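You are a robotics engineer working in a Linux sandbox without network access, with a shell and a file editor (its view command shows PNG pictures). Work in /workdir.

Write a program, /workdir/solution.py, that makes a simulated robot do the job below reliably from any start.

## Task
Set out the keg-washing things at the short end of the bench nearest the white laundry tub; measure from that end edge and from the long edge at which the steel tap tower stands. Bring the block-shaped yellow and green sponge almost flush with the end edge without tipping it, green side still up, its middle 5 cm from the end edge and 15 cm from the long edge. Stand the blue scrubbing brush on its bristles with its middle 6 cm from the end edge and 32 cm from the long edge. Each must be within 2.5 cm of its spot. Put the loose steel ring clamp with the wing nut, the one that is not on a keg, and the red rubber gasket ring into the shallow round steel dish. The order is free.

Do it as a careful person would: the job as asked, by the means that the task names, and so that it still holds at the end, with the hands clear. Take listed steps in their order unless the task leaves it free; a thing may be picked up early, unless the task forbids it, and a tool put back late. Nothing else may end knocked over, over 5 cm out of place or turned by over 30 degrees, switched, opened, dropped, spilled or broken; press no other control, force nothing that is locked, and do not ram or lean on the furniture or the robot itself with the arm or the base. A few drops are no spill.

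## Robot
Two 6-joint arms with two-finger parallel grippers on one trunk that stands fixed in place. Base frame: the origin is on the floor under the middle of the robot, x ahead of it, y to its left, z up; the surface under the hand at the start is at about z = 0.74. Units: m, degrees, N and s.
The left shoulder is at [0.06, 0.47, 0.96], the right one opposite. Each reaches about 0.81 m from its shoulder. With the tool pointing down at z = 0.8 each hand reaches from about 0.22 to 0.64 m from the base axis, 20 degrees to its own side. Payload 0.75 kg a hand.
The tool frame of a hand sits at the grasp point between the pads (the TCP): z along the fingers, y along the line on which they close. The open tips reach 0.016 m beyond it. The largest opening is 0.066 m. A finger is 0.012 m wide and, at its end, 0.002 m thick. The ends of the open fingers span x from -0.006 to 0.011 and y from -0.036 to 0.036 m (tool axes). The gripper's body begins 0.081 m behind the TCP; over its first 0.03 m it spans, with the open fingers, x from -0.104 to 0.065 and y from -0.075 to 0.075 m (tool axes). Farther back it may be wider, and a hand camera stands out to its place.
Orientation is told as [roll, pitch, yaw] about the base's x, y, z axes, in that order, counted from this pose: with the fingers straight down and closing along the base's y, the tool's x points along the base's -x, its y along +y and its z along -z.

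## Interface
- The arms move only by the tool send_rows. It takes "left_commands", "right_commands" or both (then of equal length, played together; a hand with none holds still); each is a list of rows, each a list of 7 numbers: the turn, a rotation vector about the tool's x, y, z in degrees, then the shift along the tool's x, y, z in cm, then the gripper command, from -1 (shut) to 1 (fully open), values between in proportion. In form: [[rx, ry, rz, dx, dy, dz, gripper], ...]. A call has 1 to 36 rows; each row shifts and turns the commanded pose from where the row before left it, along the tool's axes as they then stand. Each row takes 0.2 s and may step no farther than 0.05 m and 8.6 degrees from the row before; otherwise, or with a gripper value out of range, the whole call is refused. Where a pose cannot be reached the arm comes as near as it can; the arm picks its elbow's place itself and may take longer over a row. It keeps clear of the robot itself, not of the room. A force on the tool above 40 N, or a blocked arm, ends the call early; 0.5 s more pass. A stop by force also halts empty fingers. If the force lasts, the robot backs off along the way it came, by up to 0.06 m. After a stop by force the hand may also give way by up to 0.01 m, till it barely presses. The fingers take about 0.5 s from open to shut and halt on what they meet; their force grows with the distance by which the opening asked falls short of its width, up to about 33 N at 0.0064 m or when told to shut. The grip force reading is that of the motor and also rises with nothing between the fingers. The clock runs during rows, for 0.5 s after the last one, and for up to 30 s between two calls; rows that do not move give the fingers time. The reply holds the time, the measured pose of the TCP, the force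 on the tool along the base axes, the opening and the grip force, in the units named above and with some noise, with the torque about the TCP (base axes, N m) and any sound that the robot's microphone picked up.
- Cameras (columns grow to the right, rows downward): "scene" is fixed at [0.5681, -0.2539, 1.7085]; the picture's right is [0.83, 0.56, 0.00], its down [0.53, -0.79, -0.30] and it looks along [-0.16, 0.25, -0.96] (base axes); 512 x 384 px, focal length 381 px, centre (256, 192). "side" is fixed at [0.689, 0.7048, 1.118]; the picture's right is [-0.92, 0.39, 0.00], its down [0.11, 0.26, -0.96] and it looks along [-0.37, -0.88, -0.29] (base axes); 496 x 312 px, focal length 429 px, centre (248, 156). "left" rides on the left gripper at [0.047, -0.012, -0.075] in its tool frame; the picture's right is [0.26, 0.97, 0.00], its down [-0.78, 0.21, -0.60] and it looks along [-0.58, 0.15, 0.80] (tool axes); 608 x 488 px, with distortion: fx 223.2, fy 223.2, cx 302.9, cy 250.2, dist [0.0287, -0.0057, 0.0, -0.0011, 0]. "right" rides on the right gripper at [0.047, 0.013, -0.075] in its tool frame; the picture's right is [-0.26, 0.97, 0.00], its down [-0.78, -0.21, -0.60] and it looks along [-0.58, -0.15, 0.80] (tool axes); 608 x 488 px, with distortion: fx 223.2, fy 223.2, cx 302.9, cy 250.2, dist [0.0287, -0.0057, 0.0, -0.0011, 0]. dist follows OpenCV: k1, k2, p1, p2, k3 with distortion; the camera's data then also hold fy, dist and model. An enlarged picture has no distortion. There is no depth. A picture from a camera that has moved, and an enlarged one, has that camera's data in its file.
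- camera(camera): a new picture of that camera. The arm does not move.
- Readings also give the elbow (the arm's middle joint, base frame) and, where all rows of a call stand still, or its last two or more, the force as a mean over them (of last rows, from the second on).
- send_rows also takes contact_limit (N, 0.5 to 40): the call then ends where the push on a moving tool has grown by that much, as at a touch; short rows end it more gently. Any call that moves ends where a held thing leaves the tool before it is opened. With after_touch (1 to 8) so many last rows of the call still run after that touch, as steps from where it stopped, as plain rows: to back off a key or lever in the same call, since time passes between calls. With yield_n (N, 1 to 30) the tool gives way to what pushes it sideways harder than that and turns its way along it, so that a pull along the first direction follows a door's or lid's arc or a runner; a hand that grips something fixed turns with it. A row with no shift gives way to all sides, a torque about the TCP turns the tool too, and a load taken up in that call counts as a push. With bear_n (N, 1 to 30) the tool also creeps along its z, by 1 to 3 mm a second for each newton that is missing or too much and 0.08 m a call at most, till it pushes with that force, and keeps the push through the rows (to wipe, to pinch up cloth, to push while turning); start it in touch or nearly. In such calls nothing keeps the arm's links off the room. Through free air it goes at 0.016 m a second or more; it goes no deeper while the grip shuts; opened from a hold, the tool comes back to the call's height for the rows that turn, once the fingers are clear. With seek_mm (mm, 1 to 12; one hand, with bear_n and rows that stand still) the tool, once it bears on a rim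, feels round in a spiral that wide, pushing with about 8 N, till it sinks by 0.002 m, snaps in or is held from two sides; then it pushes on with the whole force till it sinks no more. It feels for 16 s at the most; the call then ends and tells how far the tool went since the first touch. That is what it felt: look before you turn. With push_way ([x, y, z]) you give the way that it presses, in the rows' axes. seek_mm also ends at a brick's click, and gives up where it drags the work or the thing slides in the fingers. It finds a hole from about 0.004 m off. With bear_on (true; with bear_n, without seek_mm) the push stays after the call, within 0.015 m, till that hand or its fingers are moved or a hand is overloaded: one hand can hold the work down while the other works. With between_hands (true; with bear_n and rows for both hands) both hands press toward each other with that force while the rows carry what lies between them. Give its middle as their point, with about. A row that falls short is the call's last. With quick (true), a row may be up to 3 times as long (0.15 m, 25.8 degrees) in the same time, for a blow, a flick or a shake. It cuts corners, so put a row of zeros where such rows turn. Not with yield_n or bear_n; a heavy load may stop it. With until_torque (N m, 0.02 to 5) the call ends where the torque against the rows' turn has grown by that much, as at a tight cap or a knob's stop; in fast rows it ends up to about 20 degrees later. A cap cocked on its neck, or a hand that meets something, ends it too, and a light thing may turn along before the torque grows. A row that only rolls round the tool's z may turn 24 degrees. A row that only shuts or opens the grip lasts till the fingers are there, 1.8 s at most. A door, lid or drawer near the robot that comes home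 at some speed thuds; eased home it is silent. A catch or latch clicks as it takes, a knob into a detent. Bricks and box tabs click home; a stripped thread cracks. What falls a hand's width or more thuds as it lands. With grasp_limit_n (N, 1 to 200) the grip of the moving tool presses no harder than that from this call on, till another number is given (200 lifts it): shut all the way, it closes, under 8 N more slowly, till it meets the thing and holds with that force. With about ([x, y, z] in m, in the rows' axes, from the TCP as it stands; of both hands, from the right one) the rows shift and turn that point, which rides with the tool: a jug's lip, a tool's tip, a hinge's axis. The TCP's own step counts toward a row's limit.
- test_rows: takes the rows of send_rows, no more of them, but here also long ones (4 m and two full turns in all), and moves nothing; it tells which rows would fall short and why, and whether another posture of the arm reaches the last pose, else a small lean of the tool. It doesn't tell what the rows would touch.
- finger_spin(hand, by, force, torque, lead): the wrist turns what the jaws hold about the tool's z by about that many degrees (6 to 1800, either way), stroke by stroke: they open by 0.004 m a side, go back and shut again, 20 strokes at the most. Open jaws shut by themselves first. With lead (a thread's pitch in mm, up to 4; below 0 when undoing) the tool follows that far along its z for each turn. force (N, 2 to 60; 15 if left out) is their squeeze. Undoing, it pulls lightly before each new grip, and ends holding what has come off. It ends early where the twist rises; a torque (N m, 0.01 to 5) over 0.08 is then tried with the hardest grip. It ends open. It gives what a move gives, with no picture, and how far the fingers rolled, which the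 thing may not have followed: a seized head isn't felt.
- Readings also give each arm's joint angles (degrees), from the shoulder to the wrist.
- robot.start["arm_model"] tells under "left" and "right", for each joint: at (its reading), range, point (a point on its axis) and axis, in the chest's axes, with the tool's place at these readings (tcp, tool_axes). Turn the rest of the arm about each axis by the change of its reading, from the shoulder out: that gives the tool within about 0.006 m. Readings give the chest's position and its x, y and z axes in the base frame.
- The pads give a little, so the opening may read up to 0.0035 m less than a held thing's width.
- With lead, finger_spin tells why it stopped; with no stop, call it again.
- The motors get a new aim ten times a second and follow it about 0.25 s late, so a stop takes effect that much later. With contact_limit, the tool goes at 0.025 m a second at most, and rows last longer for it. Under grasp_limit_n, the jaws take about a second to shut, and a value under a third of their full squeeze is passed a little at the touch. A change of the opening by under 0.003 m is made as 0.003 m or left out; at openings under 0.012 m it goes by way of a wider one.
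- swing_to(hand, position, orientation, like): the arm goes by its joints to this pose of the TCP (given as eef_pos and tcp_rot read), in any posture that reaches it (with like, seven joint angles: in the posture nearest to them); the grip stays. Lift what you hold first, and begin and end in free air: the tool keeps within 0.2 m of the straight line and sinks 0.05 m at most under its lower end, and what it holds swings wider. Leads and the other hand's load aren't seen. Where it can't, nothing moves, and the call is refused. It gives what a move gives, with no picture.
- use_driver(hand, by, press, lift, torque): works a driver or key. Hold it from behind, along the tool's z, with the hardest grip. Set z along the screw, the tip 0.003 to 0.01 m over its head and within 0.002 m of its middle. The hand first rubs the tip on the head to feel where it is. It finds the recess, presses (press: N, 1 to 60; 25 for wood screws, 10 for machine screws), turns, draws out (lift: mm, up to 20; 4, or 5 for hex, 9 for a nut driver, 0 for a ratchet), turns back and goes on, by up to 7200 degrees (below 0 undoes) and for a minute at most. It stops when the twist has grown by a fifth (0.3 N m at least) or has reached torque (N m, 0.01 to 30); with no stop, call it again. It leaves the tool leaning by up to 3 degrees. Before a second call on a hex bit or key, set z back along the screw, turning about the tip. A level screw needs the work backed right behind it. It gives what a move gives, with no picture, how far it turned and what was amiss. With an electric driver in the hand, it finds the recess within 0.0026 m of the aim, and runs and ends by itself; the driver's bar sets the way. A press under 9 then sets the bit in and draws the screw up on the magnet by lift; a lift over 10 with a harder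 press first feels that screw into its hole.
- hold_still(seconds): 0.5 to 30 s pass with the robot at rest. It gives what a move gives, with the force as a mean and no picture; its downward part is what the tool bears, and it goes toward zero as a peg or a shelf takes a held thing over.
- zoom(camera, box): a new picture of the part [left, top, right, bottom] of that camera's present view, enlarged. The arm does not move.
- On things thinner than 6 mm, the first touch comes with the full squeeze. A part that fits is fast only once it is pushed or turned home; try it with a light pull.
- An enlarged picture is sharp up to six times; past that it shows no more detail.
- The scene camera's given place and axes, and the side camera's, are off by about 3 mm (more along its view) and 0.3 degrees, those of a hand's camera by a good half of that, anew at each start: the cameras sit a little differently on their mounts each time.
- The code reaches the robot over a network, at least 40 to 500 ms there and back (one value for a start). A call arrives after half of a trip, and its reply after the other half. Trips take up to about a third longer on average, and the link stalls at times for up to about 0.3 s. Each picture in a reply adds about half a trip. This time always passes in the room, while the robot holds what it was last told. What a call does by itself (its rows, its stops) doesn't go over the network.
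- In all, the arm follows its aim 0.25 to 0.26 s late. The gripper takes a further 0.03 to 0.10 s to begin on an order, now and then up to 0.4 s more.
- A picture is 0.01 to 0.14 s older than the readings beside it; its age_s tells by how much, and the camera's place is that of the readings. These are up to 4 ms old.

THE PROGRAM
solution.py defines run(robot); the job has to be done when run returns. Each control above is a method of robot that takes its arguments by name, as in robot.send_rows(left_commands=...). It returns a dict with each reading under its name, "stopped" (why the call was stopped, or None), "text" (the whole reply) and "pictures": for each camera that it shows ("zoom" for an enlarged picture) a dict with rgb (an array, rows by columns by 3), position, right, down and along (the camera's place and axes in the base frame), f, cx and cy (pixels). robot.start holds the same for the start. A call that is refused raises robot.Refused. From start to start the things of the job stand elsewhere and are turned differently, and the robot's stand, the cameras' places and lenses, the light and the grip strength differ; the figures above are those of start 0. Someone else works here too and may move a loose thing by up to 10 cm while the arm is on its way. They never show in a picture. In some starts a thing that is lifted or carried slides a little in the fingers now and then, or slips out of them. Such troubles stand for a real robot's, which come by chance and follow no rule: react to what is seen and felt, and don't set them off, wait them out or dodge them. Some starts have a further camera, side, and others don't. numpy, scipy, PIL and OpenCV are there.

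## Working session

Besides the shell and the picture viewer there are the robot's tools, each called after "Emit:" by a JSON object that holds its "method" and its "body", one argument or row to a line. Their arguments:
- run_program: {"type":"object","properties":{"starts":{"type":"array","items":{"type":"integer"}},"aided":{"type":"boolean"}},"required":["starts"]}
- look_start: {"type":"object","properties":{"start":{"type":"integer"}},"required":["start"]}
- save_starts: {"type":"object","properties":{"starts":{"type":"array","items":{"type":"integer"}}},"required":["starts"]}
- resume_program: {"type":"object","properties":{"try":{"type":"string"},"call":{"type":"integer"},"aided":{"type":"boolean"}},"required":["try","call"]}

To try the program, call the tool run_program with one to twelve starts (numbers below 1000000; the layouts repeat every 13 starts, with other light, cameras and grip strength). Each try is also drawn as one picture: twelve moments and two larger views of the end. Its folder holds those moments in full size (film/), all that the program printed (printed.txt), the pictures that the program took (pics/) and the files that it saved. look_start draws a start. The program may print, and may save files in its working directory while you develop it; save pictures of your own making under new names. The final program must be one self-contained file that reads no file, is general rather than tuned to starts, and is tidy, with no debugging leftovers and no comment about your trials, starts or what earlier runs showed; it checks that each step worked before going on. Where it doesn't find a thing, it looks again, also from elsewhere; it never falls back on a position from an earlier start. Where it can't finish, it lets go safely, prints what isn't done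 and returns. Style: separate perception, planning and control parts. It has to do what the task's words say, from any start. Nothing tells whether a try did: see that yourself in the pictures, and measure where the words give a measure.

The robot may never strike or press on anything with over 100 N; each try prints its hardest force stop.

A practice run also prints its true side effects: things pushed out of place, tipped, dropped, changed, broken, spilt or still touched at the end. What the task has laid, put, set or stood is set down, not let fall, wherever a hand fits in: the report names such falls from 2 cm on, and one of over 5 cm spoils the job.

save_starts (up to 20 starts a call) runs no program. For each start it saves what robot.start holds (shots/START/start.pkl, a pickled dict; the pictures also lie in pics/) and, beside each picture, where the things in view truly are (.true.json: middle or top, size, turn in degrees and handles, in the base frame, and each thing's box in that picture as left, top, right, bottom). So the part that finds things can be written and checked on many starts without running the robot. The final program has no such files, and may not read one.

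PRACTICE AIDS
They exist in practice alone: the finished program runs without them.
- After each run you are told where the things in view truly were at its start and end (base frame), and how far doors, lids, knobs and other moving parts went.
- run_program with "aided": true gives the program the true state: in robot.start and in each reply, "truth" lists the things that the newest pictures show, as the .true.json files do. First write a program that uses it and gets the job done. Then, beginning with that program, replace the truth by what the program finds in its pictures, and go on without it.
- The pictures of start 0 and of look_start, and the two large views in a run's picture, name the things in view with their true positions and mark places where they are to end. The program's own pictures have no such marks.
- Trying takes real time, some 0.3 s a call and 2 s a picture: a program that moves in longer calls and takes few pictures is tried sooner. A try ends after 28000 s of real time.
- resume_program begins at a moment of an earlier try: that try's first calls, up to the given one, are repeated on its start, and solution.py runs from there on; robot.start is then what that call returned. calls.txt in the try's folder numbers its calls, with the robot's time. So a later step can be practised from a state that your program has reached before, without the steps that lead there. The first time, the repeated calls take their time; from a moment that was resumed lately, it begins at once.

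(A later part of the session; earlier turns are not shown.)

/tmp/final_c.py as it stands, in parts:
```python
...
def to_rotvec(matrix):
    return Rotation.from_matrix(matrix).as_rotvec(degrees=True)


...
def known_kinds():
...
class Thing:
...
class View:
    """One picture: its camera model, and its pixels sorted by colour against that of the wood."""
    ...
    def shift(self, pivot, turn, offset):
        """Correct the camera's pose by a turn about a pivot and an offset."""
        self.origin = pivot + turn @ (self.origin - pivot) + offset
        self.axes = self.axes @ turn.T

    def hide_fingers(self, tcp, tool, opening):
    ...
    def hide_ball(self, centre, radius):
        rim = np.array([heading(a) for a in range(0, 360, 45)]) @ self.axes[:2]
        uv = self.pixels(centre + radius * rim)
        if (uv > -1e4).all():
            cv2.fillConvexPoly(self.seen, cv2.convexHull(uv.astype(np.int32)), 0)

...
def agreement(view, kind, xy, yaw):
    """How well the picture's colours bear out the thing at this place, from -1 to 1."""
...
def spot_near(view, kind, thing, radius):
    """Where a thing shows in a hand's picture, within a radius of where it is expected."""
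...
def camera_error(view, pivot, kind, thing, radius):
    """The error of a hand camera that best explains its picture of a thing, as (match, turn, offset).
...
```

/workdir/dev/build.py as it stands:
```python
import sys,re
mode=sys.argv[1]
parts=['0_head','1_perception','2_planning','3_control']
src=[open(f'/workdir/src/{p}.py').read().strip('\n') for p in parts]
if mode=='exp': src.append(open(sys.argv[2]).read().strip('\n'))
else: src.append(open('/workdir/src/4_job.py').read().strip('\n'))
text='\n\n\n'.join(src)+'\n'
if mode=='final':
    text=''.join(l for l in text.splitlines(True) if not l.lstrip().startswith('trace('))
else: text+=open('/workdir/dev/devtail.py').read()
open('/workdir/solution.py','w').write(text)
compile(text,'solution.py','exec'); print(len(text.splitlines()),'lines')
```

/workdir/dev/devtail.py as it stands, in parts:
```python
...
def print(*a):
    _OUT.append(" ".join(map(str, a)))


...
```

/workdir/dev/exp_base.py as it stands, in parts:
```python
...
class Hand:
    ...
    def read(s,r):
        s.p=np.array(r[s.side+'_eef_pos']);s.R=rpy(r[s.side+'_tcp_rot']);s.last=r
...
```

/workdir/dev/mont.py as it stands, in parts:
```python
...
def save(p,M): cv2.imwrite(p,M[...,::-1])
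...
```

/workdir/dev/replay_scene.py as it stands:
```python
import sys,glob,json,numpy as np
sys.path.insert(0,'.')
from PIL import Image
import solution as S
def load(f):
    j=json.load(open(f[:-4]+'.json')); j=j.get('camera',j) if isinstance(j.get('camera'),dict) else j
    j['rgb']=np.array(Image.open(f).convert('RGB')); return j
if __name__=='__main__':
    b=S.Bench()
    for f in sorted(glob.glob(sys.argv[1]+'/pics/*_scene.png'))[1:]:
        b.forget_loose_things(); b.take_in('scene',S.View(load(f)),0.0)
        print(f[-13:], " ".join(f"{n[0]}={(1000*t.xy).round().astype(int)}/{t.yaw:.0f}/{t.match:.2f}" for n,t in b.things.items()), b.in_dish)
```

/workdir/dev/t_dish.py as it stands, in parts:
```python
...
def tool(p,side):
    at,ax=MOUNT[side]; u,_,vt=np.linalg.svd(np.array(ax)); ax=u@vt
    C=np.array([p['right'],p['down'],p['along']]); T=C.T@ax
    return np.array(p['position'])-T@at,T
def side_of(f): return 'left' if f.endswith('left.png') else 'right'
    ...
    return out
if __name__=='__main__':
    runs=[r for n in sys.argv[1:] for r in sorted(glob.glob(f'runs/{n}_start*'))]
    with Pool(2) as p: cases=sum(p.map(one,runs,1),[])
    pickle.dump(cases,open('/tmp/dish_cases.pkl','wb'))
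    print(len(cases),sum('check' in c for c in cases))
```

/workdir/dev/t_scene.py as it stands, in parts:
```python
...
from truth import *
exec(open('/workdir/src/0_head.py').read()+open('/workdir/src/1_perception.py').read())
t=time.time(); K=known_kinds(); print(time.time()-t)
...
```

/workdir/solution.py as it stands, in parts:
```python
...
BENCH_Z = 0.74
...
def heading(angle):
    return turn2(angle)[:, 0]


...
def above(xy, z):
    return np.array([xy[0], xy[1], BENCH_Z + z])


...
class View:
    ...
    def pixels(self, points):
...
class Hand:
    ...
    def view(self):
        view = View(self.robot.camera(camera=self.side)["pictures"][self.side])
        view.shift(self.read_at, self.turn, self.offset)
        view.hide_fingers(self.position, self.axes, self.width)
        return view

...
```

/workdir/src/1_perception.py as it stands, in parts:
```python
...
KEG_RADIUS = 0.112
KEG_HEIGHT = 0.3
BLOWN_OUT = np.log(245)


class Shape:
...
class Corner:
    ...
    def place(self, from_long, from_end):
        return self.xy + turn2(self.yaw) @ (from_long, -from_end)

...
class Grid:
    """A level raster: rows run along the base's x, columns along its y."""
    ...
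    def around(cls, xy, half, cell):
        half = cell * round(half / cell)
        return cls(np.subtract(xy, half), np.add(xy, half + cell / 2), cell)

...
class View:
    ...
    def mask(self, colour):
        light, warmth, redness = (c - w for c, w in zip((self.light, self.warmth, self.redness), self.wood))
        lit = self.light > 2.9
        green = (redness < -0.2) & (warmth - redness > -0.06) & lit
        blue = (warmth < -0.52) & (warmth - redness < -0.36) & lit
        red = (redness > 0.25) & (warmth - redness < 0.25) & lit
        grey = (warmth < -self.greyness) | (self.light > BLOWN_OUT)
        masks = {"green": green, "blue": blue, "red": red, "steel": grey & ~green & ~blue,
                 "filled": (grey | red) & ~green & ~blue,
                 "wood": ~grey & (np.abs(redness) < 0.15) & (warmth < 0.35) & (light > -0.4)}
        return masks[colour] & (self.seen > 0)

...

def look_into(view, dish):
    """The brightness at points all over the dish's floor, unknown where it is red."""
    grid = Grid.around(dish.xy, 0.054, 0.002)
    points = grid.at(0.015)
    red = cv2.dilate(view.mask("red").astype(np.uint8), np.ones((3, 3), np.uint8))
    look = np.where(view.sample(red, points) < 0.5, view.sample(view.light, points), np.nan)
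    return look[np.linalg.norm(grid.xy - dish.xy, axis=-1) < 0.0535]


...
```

```bash
cd /workdir && cat > dev/t_dish2.py <<'EOF'
import sys,pickle,numpy as np,importlib
sys.path.insert(0,'.'); sys.path.insert(0,'dev'); sys.path.insert(0,'/tmp')
from replay_scene import load
from t_dish import tool,side_of
from multiprocessing import Pool
mods=[importlib.import_module(m) for m in sys.argv[1].split(',')]
Ks=[m.known_kinds() for m in mods]
def one(c):
    row=c['look'][5:].replace('/pics','').ljust(34)
    for S,K in zip(mods,Ks):
        dish=S.Thing(c['dish'][0]); p=load(c['look']); tcp,T=tool(p,side_of(c['look']))
        v=S.View(p); v.hide_fingers(tcp,T,0.04)
        m,t,o=S.camera_error(v,tcp,K['dish'],dish,0.04)
        row+=f" | {m:.2f} {np.linalg.norm(S.to_rotvec(t)):.1f} {str((1000*o).round().astype(int)):14s}"
        if 'check' in c:
            p=load(c['check']); tcp,T=tool(p,side_of(c['check']))
            v=S.View(p); v.shift(tcp,t,o); v.hide_fingers(tcp+o,t@T,0.008)
            for b in c['balls']: v.hide_ball(tcp+o+t@T@b[:3],b[3]+0.005)
            sc,shown=S.spot_near(v,K['dish'],dish,0.1)
            row+=f" {c['name'][0]} z{c['z']:.3f} {sc:.2f} {1000*np.linalg.norm(shown-dish.xy):3.0f} {S.agreement(v,K['dish'],dish.xy,0):.2f}"
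        else: row+=' '*23
    return row
if __name__=='__main__':
    cases=pickle.load(open('/tmp/dish_cases.pkl','rb'))
    with Pool(2) as p: print("\n".join(p.map(one,cases,1)))
EOF
OMP_NUM_THREADS=1 timeout 560 python dev/t_dish2.py final_c
```

```text
022_start3003/009_right.png        | 0.95 4.5 [-2  7 -1]     g z0.827 0.32   4 0.81
022_start3003/065_right.png        | 0.86 4.8 [-2  9 -4]     c z0.836 0.22   6 0.69
025_start10010/009_right.png       | 0.94 5.4 [ 8 -1 -2]     g z0.828 0.34   0 0.96
025_start10010/063_right.png       | 0.82 5.3 [10 -1 -5]     c z0.836 0.21   2 0.70
025_start20021/009_right.png       | 0.97 1.1 [ 6  1 -2]                           
025_start20021/040_right.png       | 0.95 1.2 [ 7  2 -2]     g z0.829 0.33   2 0.97
025_start20021/095_right.png       | 1.00 1.0 [ 8  3 -3]     c z0.835 0.18   6 0.59
025_start30032/009_right.png       | 1.00 4.3 [ 3 -3 -5]     g z0.834 0.34   2 0.95
025_start40043/009_right.png       | 1.00 3.2 [ 5 -6 -9]     g z0.832 0.33   4 0.93
025_start40043/071_right.png       | 0.69 1.5 [-7 -7 -2]     c z0.832 0.28   6 0.56
025_start50054/009_right.png       | 1.00 2.0 [ 2 10  0]     g z0.827 0.35   4 0.93
025_start50054/066_right.png       | 0.95 2.0 [5 7 1]                              
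025_start50054/076_right.png       | 0.91 1.6 [ 3 11  0]                           
025_start50054/085_right.png       | 0.95 2.0 [ 4  8 -1]                           
025_start50054/093_right.png       | 1.00 1.2 [ 5 12 -1]                           
025_start50054/102_right.png       | 0.94 3.2 [ 4  5 -4]                           
025_start50054/115_right.png       | 0.95 1.8 [ 3  9 -1]                           
025_start60065/009_right.png       | 0.91 1.0 [6 6 1]        g z0.827 0.38   2 0.98
025_start60065/070_right.png       | 0.90 1.1 [7 5 1]        c z0.833 0.19   4 0.62
025_start70076/009_right.png       | 1.00 1.1 [ 0 -5 -4]                           
025_start70076/024_right.png       | 1.00 1.6 [ 1 -4 -3]     g z0.828 0.32   0 0.96
025_start70076/080_right.png       | 0.92 1.1 [-1 -5 -6]     c z0.838 0.30   2 0.89
026_start20021/009_right.png       | 0.96 1.1 [ 6  2 -2]     g z0.795 0.20   4 0.62
026_start20021/053_right.png       | 1.00 0.7 [ 7  1 -2]     c z0.796 0.10   4 0.34
026_start30032/009_right.png       | 1.00 4.4 [ 4 -3 -5]     g z0.795 0.16   3 0.54
026_start30032/056_right.png       | 0.98 2.8 [ 2 -5 -8]     c z0.805 0.11   2 0.37
026_start31/009_right.png          | 0.90 1.2 [ 4 11  2]     g z0.790 0.16   7 0.47
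026_start31/059_right.png          | 0.88 1.5 [ 3 11  1]     c z0.798 0.10  10 0.30
026_start50054/009_right.png       | 0.99 2.1 [ 2 10  0]     g z0.792 0.15   4 0.48
026_start50054/056_right.png       | 0.98 2.0 [ 3  8 -1]                           
026_start50054/088_right.png       | 0.98 2.4 [ 3  7 -2]     c z0.799 0.12   7 0.34
029_start11/007_right.png          | 1.00 1.8 [ 1 -1 -6]                           
029_start5/007_right.png           | 0.90 0.6 [1 0 2]                              
029_start8/007_left.png            | 1.00 2.6 [-1  0 -2]                           
030_start200000/007_left.png       | 1.00 2.4 [ 1 -1 -4]     g z0.794 0.19   4 0.59
030_start200000/052_left.png       | 0.92 2.9 [ 0  0 -5]     c z0.801 0.13   4 0.42
030_start210010/007_left.png       | 0.99 1.6 [ 1 -4 -2]     g z0.795 0.20   2 0.65
030_start210010/052_left.png       | 0.93 2.2 [-2 -4 -2]     c z0.792 0.11   0 0.36
030_start220020/007_left.png       | 0.99 2.2 [11  1 -4]     g z0.795 0.14   3 0.47
030_start220020/052_left.png       | 0.81 2.8 [ 6  1 -4]     c z0.800 0.12  13 0.41
030_start230030/007_left.png       | 1.00 2.5 [-2 -4 -4]     g z0.794 0.20   6 0.60
030_start230030/052_left.png       | 0.94 2.3 [-2 -2 -3]     c z0.799 0.12   6 0.41
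030_start240040/007_left.png       | 1.00 2.4 [-4 -7 -4]                           
030_start240040/021_left.png       | 1.00 2.6 [-2 -7 -5]     g z0.796 0.20   4 0.58
030_start240040/067_left.png       | 0.89 2.1 [-4 -4 -5]     c z0.802 0.13   3 0.42
030_start250050/007_left.png       | 1.00 1.9 [ 6 -2 -6]     g z0.795 0.19   2 0.63
030_start250050/055_left.png       | 0.99 2.1 [ 4 -1 -5]     c z0.800 0.12  11 0.42
031_start300001/007_right.png      | 0.96 3.6 [ 9 11  0]                           
031_start300001/023_right.png      | 0.96 3.2 [10  9  0]     g z0.788 0.15  10 0.36
031_start300001/072_right.png      | 0.93 5.1 [ 6 11 -5]                           
031_start300001/102_right.png      | 0.93 5.1 [ 6 10 -5]                           
031_start300001/134_right.png      | 0.92 5.0 [ 7 10 -7]     c z0.807 0.11   6 0.34
031_start301302/007_right.png      | 0.97 0.9 [ 3  8 -1]     g z0.791 0.16   4 0.52
031_start301302/050_right.png      | 1.00 0.4 [ 3  8 -1]     c z0.798 0.10   4 0.32
031_start302603/007_right.png      | 1.00 3.0 [ 7 -3 -7]     g z0.797 0.16   3 0.53
031_start302603/058_right.png      | 0.96 2.3 [ 6 -3 -7]     c z0.804 0.11   3 0.37
031_start303904/007_right.png      | 1.00 3.6 [ 3 -8 -6]     g z0.792 0.16   8 0.39
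031_start303904/055_right.png      | 0.97 5.0 [-7 -1 -3]     c z0.790 0.21   4 0.55
031_start305205/007_right.png      | 1.00 1.7 [ 2 10  0]     g z0.792 0.14   3 0.44
031_start305205/055_right.png      | 0.94 1.7 [2 9 0]        c z0.797 0.13  13 0.29
031_start306506/007_right.png      | 0.91 1.1 [2 5 3]        g z0.794 0.20   4 0.63
031_start306506/059_right.png      | 0.89 0.6 [7 5 2]        c z0.794 0.09   8 0.29
031_start307807/007_right.png      | 1.00 0.9 [ 7 -5 -7]     g z0.795 0.14   3 0.45
031_start307807/056_right.png      | 0.96 0.8 [ 5 -4 -7]                           
031_start307807/087_right.png      | 0.94 0.8 [  6 -10 -10]  c z0.810 0.20   4 0.66
031_start309108/007_right.png      | 0.95 0.7 [-2 -6 -1]     g z0.792 0.16   0 0.54
031_start309108/048_right.png      | 0.92 0.9 [-1 -4 -3]     c z0.797 0.11   7 0.34
031_start311710/007_right.png      | 1.00 1.8 [ 6  0 -8]     g z0.794 0.13   2 0.42
031_start311710/056_right.png      | 0.44 5.7 [ -3  -1 -11]                        
031_start311710/061_right.png      | 0.42 5.0 [-3  0 -8]                           
031_start311710/066_right.png      | 0.87 1.2 [ 5  4 -9]     c z0.803 0.09  36 0.09
031_start311710/116_right.png      | 0.87 1.3 [ 6  3 -9]     c z0.802 0.08  99 0.11
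031_start311710/163_right.png      | 0.47 4.9 [-2 -2 -9]                           
031_start311710/167_right.png      | 0.87 1.2 [ 5  3 -9]     c z0.802 0.08  53 0.14
031_start313011/007_right.png      | 0.92 1.4 [ 5 -2  2]     g z0.791 0.15   3 0.50
031_start313011/058_right.png      | 0.93 0.4 [ 6 -4  0]     c z0.793 0.07  97 0.20
031_start314312/007_right.png      | 1.00 1.8 [ 4 -6 -6]     g z0.795 0.13   4 0.46
031_start314312/057_right.png      | 0.48 5.5 [-7 -9 -2]                           
031_start314312/063_right.png      | 0.95 0.9 [ 1 -2 -8]     c z0.800 0.10   6 0.33
031_start315613/007_right.png      | 1.00 1.4 [13 11  1]     g z0.793 0.12   4 0.35
031_start315613/051_right.png      | 0.98 2.2 [9 7 2]        c z0.801 0.11   6 0.34
```

```bash
cd /workdir && cat > /tmp/t1.py <<'EOF'
import sys,numpy as np,cv2
sys.path.insert(0,'.'); sys.path.insert(0,'dev')
import solution as S
from replay_scene import load
from PIL import Image
ims=[]
for f in ['031_start311710/pics/056_right','031_start314312/pics/057_right','031_start311710/pics/093_right','025_start40043/pics/071_right','026_start50054/pics/056_right','030_start220020/pics/052_left']:
    v=S.View(load('runs/'+f+'.png'))
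    w,r=v.warmth-v.wood[1],v.redness-v.wood[2]
    y=w-r
    a=cv2.applyColorMap(np.clip((y+0.3)/0.4*255,0,255).astype(np.uint8),cv2.COLORMAP_JET)[...,::-1]
    b=cv2.applyColorMap(np.clip((r+0.2)/0.4*255,0,255).astype(np.uint8),cv2.COLORMAP_JET)[...,::-1]
    ims.append(np.hstack([v.rgb,a,b])[:260])
    print(f,np.round(v.wood,2))
Image.fromarray(np.vstack(ims)).resize((1368,1170)).save('/tmp/m.png')
EOF
python /tmp/t1.py
```

```text
031_start311710/pics/056_right [4.99 0.29 0.08]
031_start314312/pics/057_right [4.77 0.31 0.1 ]
031_start311710/pics/093_right [ 4.81 -0.05 -0.04]
025_start40043/pics/071_right [4.65 0.44 0.15]
026_start50054/pics/056_right [ 4.9   0.07 -0.03]
030_start220020/pics/052_left [5.19 0.17 0.04]
```

View /tmp/m.png

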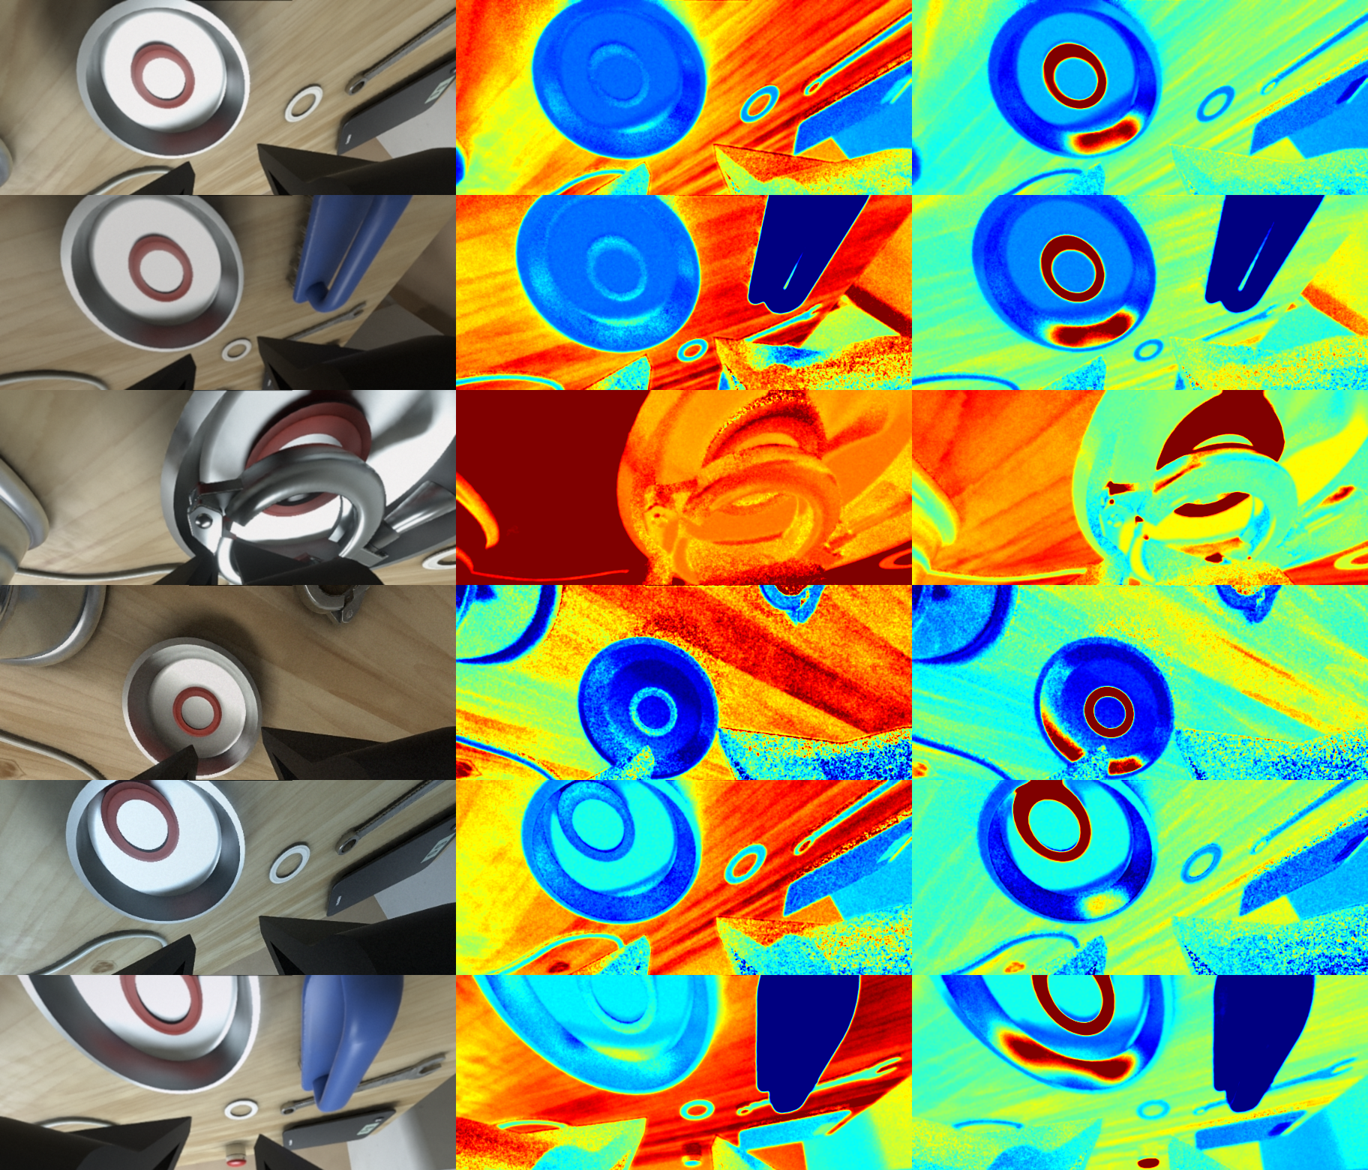

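```bash
cd /workdir && python - <<'EOF'
import re
p='src/1_perception.py'; s=open(p).read()
old='''        masks = {"green": green, "blue": blue, "red": red, "steel": grey & ~green & ~blue,
                 "filled": (grey | red) & ~green & ~blue,
'''
new='''        rosy = warmth - redness < 0.04 - self.greyness   # red mirrored in steel
        masks = {"green": green, "blue": blue, "red": red, "steel": grey & ~green & ~blue,
                 "filled": (grey | red | rosy) & ~green & ~blue,
'''
assert old in s; s=s.replace(old,new)
old='''def look_into(view, dish):'''
new='''def dish_misfit(view, dish):
    """The share of the dish's pixels that speak against its being within a finger's width of its place.

    It is for a close view, which shows too little of the rim to fit an outline to.
    """
    uv = 6 * np.argwhere(view.seen[::6, ::6])[:, ::-1]
    rays = view.rays(uv)
    reach = (BENCH_Z + DISH_HEIGHT - view.origin[2]) / np.minimum(rays[:, 2:], -0.02)
    offsets = view.origin[:2] + reach * rays[:, :2] - dish.xy
    votes = 2.0 * view.mask("filled")[uv[:, 1], uv[:, 0]] - 1
    shifts = Grid.around((0, 0), 0.1, 0.005).xy.reshape(-1, 2)
    scores = np.array([votes[np.linalg.norm(offsets - shift, axis=1) < DISH_RADIUS].sum() for shift in shifts])
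    near = scores[np.linalg.norm(shifts, axis=1) < 0.016].max()
    return float(max(scores.max(), 1) - near) / max(scores.max(), 1)


def look_into(view, dish):'''
assert old in s; s=s.replace(old,new)
s=s.replace('''KEG_HEIGHT = 0.3
''','''KEG_HEIGHT = 0.3
DISH_RADIUS = 0.076
DISH_HEIGHT = 0.04
''')
open(p,'w').write(s)
EOF
python dev/build.py final && cp solution.py /tmp/sol_d.py
cat > dev/t_dish3.py <<'EOF'
import sys,pickle,numpy as np,importlib
sys.path.insert(0,'.'); sys.path.insert(0,'dev'); sys.path.insert(0,'/tmp')
from replay_scene import load
from t_dish import tool,side_of
from multiprocessing import Pool
import solution as S
K=S.known_kinds()
def one(c):
    row=c['look'][5:].replace('/pics','').ljust(32)
    dish=S.Thing(c['dish'][0]); p=load(c['look']); tcp,T=tool(p,side_of(c['look']))
    v=S.View(p); v.hide_fingers(tcp,T,0.04); wood=v.wood
    m,t,o=S.camera_error(v,tcp,K['dish'],dish,0.04)
    row+=f" {m:.2f} {np.linalg.norm(S.to_rotvec(t)):.1f} {str((1000*o).round().astype(int)):14s}"
    if 'check' in c:
        p=load(c['check']); tcp,T=tool(p,side_of(c['check']))
        v=S.View(p); v.shift(tcp,t,o); v.hide_fingers(tcp+o,t@T,0.008); own=v.wood; v.wood=wood
        for b in c['balls']: v.hide_ball(tcp+o+t@T@b[:3],b[3]+0.005)
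        sc,shown=S.spot_near(v,K['dish'],dish,0.1)
        row+=f" {c['name'][0]} w{own[1]-wood[1]:+.2f} {sc:.2f} {1000*np.linalg.norm(shown-dish.xy):3.0f} | {S.dish_misfit(v,dish):.3f}"
        for r in (0.03,0.05):
            ms=[S.dish_misfit(v,S.Thing(dish.xy+r*S.heading(a))) for a in range(0,360,60)]
            row+=f" | {min(ms):.2f} {np.median(ms):.2f}"
    return row
if __name__=='__main__':
    cases=pickle.load(open('/tmp/dish_cases.pkl','rb'))
    with Pool(2) as p: print("\n".join(p.map(one,cases,1)))
EOF
OMP_NUM_THREADS=1 timeout 560 python dev/t_dish3.py
```

```text
1576 lines
022_start3003/009_right.png      0.95 4.7 [-3  7 -1]     g w+0.03 0.33   4 | 0.000 | 0.11 0.19 | 0.14 0.45
022_start3003/065_right.png      0.94 4.6 [-3  9 -3]     c w+0.03 0.23   6 | 0.000 | 0.04 0.15 | 0.09 0.42
025_start10010/009_right.png     0.94 5.4 [ 8 -1 -2]     g w+0.01 0.34   0 | 0.000 | 0.13 0.20 | 0.22 0.48
025_start10010/063_right.png     0.94 5.2 [ 9 -2 -4]     c w+0.02 0.22   2 | 0.000 | 0.03 0.15 | 0.08 0.41
025_start20021/009_right.png     0.97 1.1 [ 6  1 -2]    
025_start20021/040_right.png     0.95 1.1 [ 7  2 -2]     g w-0.01 0.33   0 | 0.000 | 0.19 0.22 | 0.31 0.52
025_start20021/095_right.png     1.00 0.7 [ 6  1 -2]     c w-0.02 0.18   0 | 0.000 | 0.02 0.10 | 0.03 0.36
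025_start30032/009_right.png     1.00 3.4 [ 2 -6 -4]     g w+0.00 0.34   2 | 0.000 | 0.15 0.22 | 0.25 0.51
025_start40043/009_right.png     1.00 3.2 [ 5 -7 -9]     g w+0.01 0.33   4 | 0.000 | 0.14 0.29 | 0.39 0.56
025_start40043/071_right.png     1.00 3.7 [ 2 -8 -6]     c w-0.00 0.28   4 | 0.000 | 0.22 0.38 | 0.69 0.77
025_start50054/009_right.png     1.00 2.0 [ 2 10  0]     g w-0.02 0.37   4 | 0.000 | 0.27 0.34 | 0.70 0.72
025_start50054/066_right.png     1.00 1.8 [ 3 10  0]    
025_start50054/076_right.png     0.99 1.6 [ 3 11  0]    
025_start50054/085_right.png     0.99 2.1 [ 3  9 -1]    
025_start50054/093_right.png     1.00 1.2 [ 4 12 -1]    
025_start50054/102_right.png     0.99 2.7 [ 3  7 -2]    
025_start50054/115_right.png     1.00 1.8 [ 3 10 -1]    
025_start60065/009_right.png     0.91 1.0 [6 6 1]        g w-0.01 0.38   2 | 0.000 | 0.17 0.20 | 0.28 0.49
025_start60065/070_right.png     0.90 1.1 [7 5 1]        c w-0.02 0.19   4 | 0.000 | 0.02 0.12 | 0.04 0.43
025_start70076/009_right.png     1.00 1.2 [ 0 -5 -4]    
025_start70076/024_right.png     1.00 1.6 [ 1 -4 -3]     g w+0.02 0.32   0 | 0.000 | 0.16 0.23 | 0.27 0.55
025_start70076/080_right.png     1.00 0.8 [ 0 -3 -4]     c w+0.01 0.32   2 | 0.000 | 0.38 0.52 | 0.76 0.90
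026_start20021/009_right.png     0.96 1.0 [ 6  2 -2]     g w-0.02 0.20   4 | 0.000 | 0.34 0.51 | 0.77 1.00
026_start20021/053_right.png     1.00 0.7 [ 6  1 -2]     c w-0.04 0.11   4 | 0.000 | 0.05 0.21 | 0.09 0.76
026_start30032/009_right.png     1.00 3.4 [ 2 -6 -4]     g w-0.01 0.16   0 | 0.000 | 0.53 0.69 | 0.86 1.00
026_start30032/056_right.png     1.00 2.7 [ 2 -5 -8]     c w+0.05 0.12   2 | 0.000 | 0.15 0.47 | 0.35 0.90
026_start31/009_right.png        0.90 1.2 [ 4 11  2]     g w-0.03 0.16   7 | 0.000 | 0.10 0.69 | 0.67 1.13
026_start31/059_right.png        0.89 1.5 [ 4 11  0]     c w-0.04 0.10  10 | 0.000 | 0.01 0.17 | 0.13 0.68
026_start50054/009_right.png     0.99 2.1 [2 9 0]        g w+0.00 0.15   4 | 0.000 | 0.36 0.59 | 0.89 1.00
026_start50054/056_right.png     1.00 2.1 [ 2  9 -1]    
026_start50054/088_right.png     1.00 2.1 [ 3 10  0]     c w+0.03 0.16   4 | 0.000 | 0.29 0.60 | 0.62 0.98
029_start11/007_right.png        1.00 2.0 [ 0 -2 -5]    
029_start5/007_right.png         0.90 0.6 [1 0 2]       
029_start8/007_left.png          1.00 2.5 [-1  0 -2]    
030_start200000/007_left.png     1.00 2.4 [ 1 -1 -4]     g w+0.01 0.19   4 | 0.000 | 0.36 0.52 | 0.81 0.93
030_start200000/052_left.png     1.00 2.9 [ 0  0 -5]     c w+0.04 0.13   6 | 0.000 | 0.05 0.11 | 0.12 0.59
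030_start210010/007_left.png     1.00 2.6 [ 6 -8 -2]     g w+0.01 0.20   7 | 0.000 | 0.28 0.39 | 0.52 0.66
030_start210010/052_left.png     1.00 1.9 [-1 -4 -2]     c w+0.03 0.11   0 | 0.000 | 0.00 0.22 | 0.07 0.61
030_start220020/007_left.png     0.99 2.1 [11  1 -4]     g w+0.04 0.14   3 | 0.000 | 0.04 0.24 | 0.11 0.62
030_start220020/052_left.png     0.99 2.6 [ 6  1 -5]     c w+0.04 0.12  13 | 0.000 | 0.05 0.11 | 0.10 0.55
030_start230030/007_left.png     1.00 2.5 [-2 -4 -4]     g w+0.01 0.20   6 | 0.000 | 0.34 0.47 | 0.82 0.93
030_start230030/052_left.png     1.00 2.2 [-2 -2 -4]     c w+0.04 0.12   4 | 0.000 | 0.03 0.13 | 0.11 0.68
030_start240040/007_left.png     1.00 2.4 [-3 -7 -4]    
030_start240040/021_left.png     1.00 2.3 [-4 -6 -4]     g w+0.01 0.20   4 | 0.000 | 0.35 0.51 | 0.81 0.93
030_start240040/067_left.png     1.00 2.7 [-3 -6 -5]     c w+0.03 0.13   8 | 0.000 | 0.05 0.13 | 0.12 0.64
030_start250050/007_left.png     1.00 1.9 [ 6 -2 -6]     g w+0.01 0.19   2 | 0.000 | 0.38 0.56 | 0.75 0.87
030_start250050/055_left.png     1.00 2.0 [ 4 -1 -6]     c w+0.04 0.13  11 | 0.000 | 0.02 0.11 | 0.08 0.55
031_start300001/007_right.png    0.96 3.6 [ 9 11  0]    
031_start300001/023_right.png    0.96 3.2 [10  9  0]     g w-0.03 0.15  10 | 0.173 | 0.00 1.25 | 0.43 1.67
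031_start300001/072_right.png    0.94 5.1 [ 6 11 -5]    
031_start300001/102_right.png    0.94 5.1 [ 6 10 -5]    
031_start300001/134_right.png    0.93 4.9 [ 7 10 -5]     c w+0.01 0.12   6 | 0.000 | 0.13 0.58 | 0.32 0.88
031_start301302/007_right.png    0.97 0.9 [ 3  8 -1]     g w-0.03 0.16   4 | 0.000 | 0.36 0.60 | 0.82 1.08
031_start301302/050_right.png    1.00 0.4 [ 3  8 -1]     c w-0.05 0.10   4 | 0.000 | 0.03 0.24 | 0.09 0.80
031_start302603/007_right.png    1.00 2.9 [ 7 -3 -7]     g w+0.05 0.16   3 | 0.000 | 0.54 0.64 | 0.89 1.17
031_start302603/058_right.png    1.00 2.2 [ 6 -3 -7]     c w+0.06 0.12   2 | 0.000 | 0.14 0.45 | 0.34 0.92
031_start303904/007_right.png    1.00 3.5 [ 3 -8 -6]     g w+0.01 0.16   8 | 0.000 | 0.04 0.24 | 0.08 0.57
031_start303904/055_right.png    1.00 5.0 [-7 -1 -3]     c w-0.01 0.21   4 | 0.000 | 0.33 0.40 | 0.51 0.84
031_start305205/007_right.png    1.00 1.7 [ 2 10  0]     g w+0.01 0.16   3 | 0.000 | 0.33 0.54 | 0.73 0.99
031_start305205/055_right.png    1.00 1.6 [ 2 11  1]     c w+0.04 0.15   4 | 0.000 | 0.13 0.35 | 0.18 0.61
031_start306506/007_right.png    0.91 1.1 [2 5 3]        g w-0.02 0.20   4 | 0.000 | 0.31 0.56 | 0.74 1.01
031_start306506/059_right.png    0.90 1.1 [4 4 2]        c w-0.04 0.09   4 | 0.000 | 0.10 0.34 | 0.18 0.88
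031_start307807/007_right.png    1.00 0.8 [ 7 -6 -7]     g w+0.02 0.14   3 | 0.000 | 0.10 0.43 | 0.16 0.73
031_start307807/056_right.png    1.00 1.2 [ 6 -4 -6]    
031_start307807/087_right.png    1.00 0.4 [ 7 -9 -8]     c w+0.02 0.21   4 | 0.000 | 0.36 0.66 | 0.83 0.97
031_start309108/007_right.png    0.95 0.7 [-2 -6 -1]     g w+0.04 0.16   0 | 0.000 | 0.51 0.72 | 0.89 1.26
031_start309108/048_right.png    0.93 1.0 [-2 -6 -2]     c w+0.03 0.11   6 | 0.000 | 0.21 0.36 | 0.36 0.84
031_start311710/007_right.png    1.00 1.8 [ 6  0 -8]     g w-0.02 0.12   2 | 0.000 | 0.14 0.49 | 0.31 0.88
031_start311710/056_right.png    1.00 2.3 [ 6 -2 -8]    
031_start311710/061_right.png    1.00 2.0 [ 6 -1 -8]    
031_start311710/066_right.png    1.00 1.3 [ 5  4 -9]     c w-0.34 0.11   0 | 0.000 | 0.03 0.20 | 0.07 0.59
031_start311710/116_right.png    1.00 1.3 [ 6  3 -9]     c w-0.35 0.10   4 | 0.000 | 0.03 0.26 | 0.10 0.68
031_start311710/163_right.png    1.00 2.2 [ 6 -2 -8]    
031_start311710/167_right.png    1.00 1.2 [ 5  3 -9]     c w-0.34 0.10   8 | 0.000 | 0.03 0.18 | 0.05 0.58
031_start313011/007_right.png    0.92 1.4 [ 5 -2  2]     g w-0.02 0.15   3 | 0.000 | 0.46 0.73 | 0.79 1.15
031_start313011/058_right.png    0.94 0.3 [ 6 -4  0]     c w+0.03 0.07  97 | 0.000 | 0.18 0.83 | 0.59 0.98
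031_start314312/007_right.png    1.00 1.9 [ 4 -6 -6]     g w+0.03 0.13   2 | 0.000 | 0.06 0.26 | 0.09 0.59
031_start314312/057_right.png    1.00 1.9 [ 3 -5 -5]    
031_start314312/063_right.png    1.00 0.9 [ 0 -2 -9]     c w-0.02 0.10   4 | 0.000 | 0.04 0.43 | 0.13 0.86
031_start315613/007_right.png    1.00 1.5 [13 11  1]     g w-0.04 0.12   4 | 0.000 | 0.36 0.79 | 0.81 1.27
031_start315613/051_right.png    1.00 2.3 [8 8 3]        c w+0.00 0.12   6 | 0.000 | 0.09 0.56 | 0.28 0.96
```

```bash
cd /workdir && cat > /tmp/t2.py <<'EOF'
import sys,pickle,numpy as np,cv2
sys.path.insert(0,'.'); sys.path.insert(0,'dev')
from replay_scene import load
from t_dish import tool,side_of
import solution as S
from PIL import Image
K=S.known_kinds(); ims=[]
for c in pickle.load(open('/tmp/dish_cases.pkl','rb')):
    if not any(k in c['look'] for k in sys.argv[1:]) or 'check' not in c: continue
    dish=S.Thing(c['dish'][0]); p=load(c['look']); tcp,T=tool(p,side_of(c['look']))
    v=S.View(p); v.hide_fingers(tcp,T,0.04); wood=v.wood
    m,t,o=S.camera_error(v,tcp,K['dish'],dish,0.04)
    p=load(c['check']); tcp,T=tool(p,side_of(c['check']))
    v=S.View(p); v.shift(tcp,t,o); v.hide_fingers(tcp+o,t@T,0.008); print(c['check'],np.round(v.wood,2),np.round(wood,2)); v.wood=wood
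    for b in c['balls']: v.hide_ball(tcp+o+t@T@b[:3],b[3]+0.005)
    im=v.rgb.copy(); mk=v.mask('filled'); im[mk]=(0.6*im[mk]+0.4*np.array([255,0,255])).astype(np.uint8)
    im[v.seen==0]=(0.5*im[v.seen==0]+np.array([0,0,90])).astype(np.uint8)
    rim=np.array([S.above(dish.xy+0.076*S.heading(a),0.04) for a in range(0,360,3)])
    for u in v.pixels(rim):
        if abs(u).max()<2000: cv2.circle(im,tuple(u.astype(int)),2,(0,255,0),-1)
    ims.append(np.hstack([v.rgb,im])[:330])
Image.fromarray(np.vstack(ims)).save('/tmp/m.png')
EOF
python /tmp/t2.py 300001/pics/023 313011/pics/058 311710/pics/066
```

```text
runs/031_start300001/pics/053_right.png [4.59 0.34 0.08] [4.95 0.37 0.1 ]
runs/031_start311710/pics/093_right.png [ 4.81 -0.05 -0.04] [5.12 0.3  0.09]
runs/031_start313011/pics/085_right.png [4.45 0.32 0.1 ] [5.08 0.29 0.09]
```

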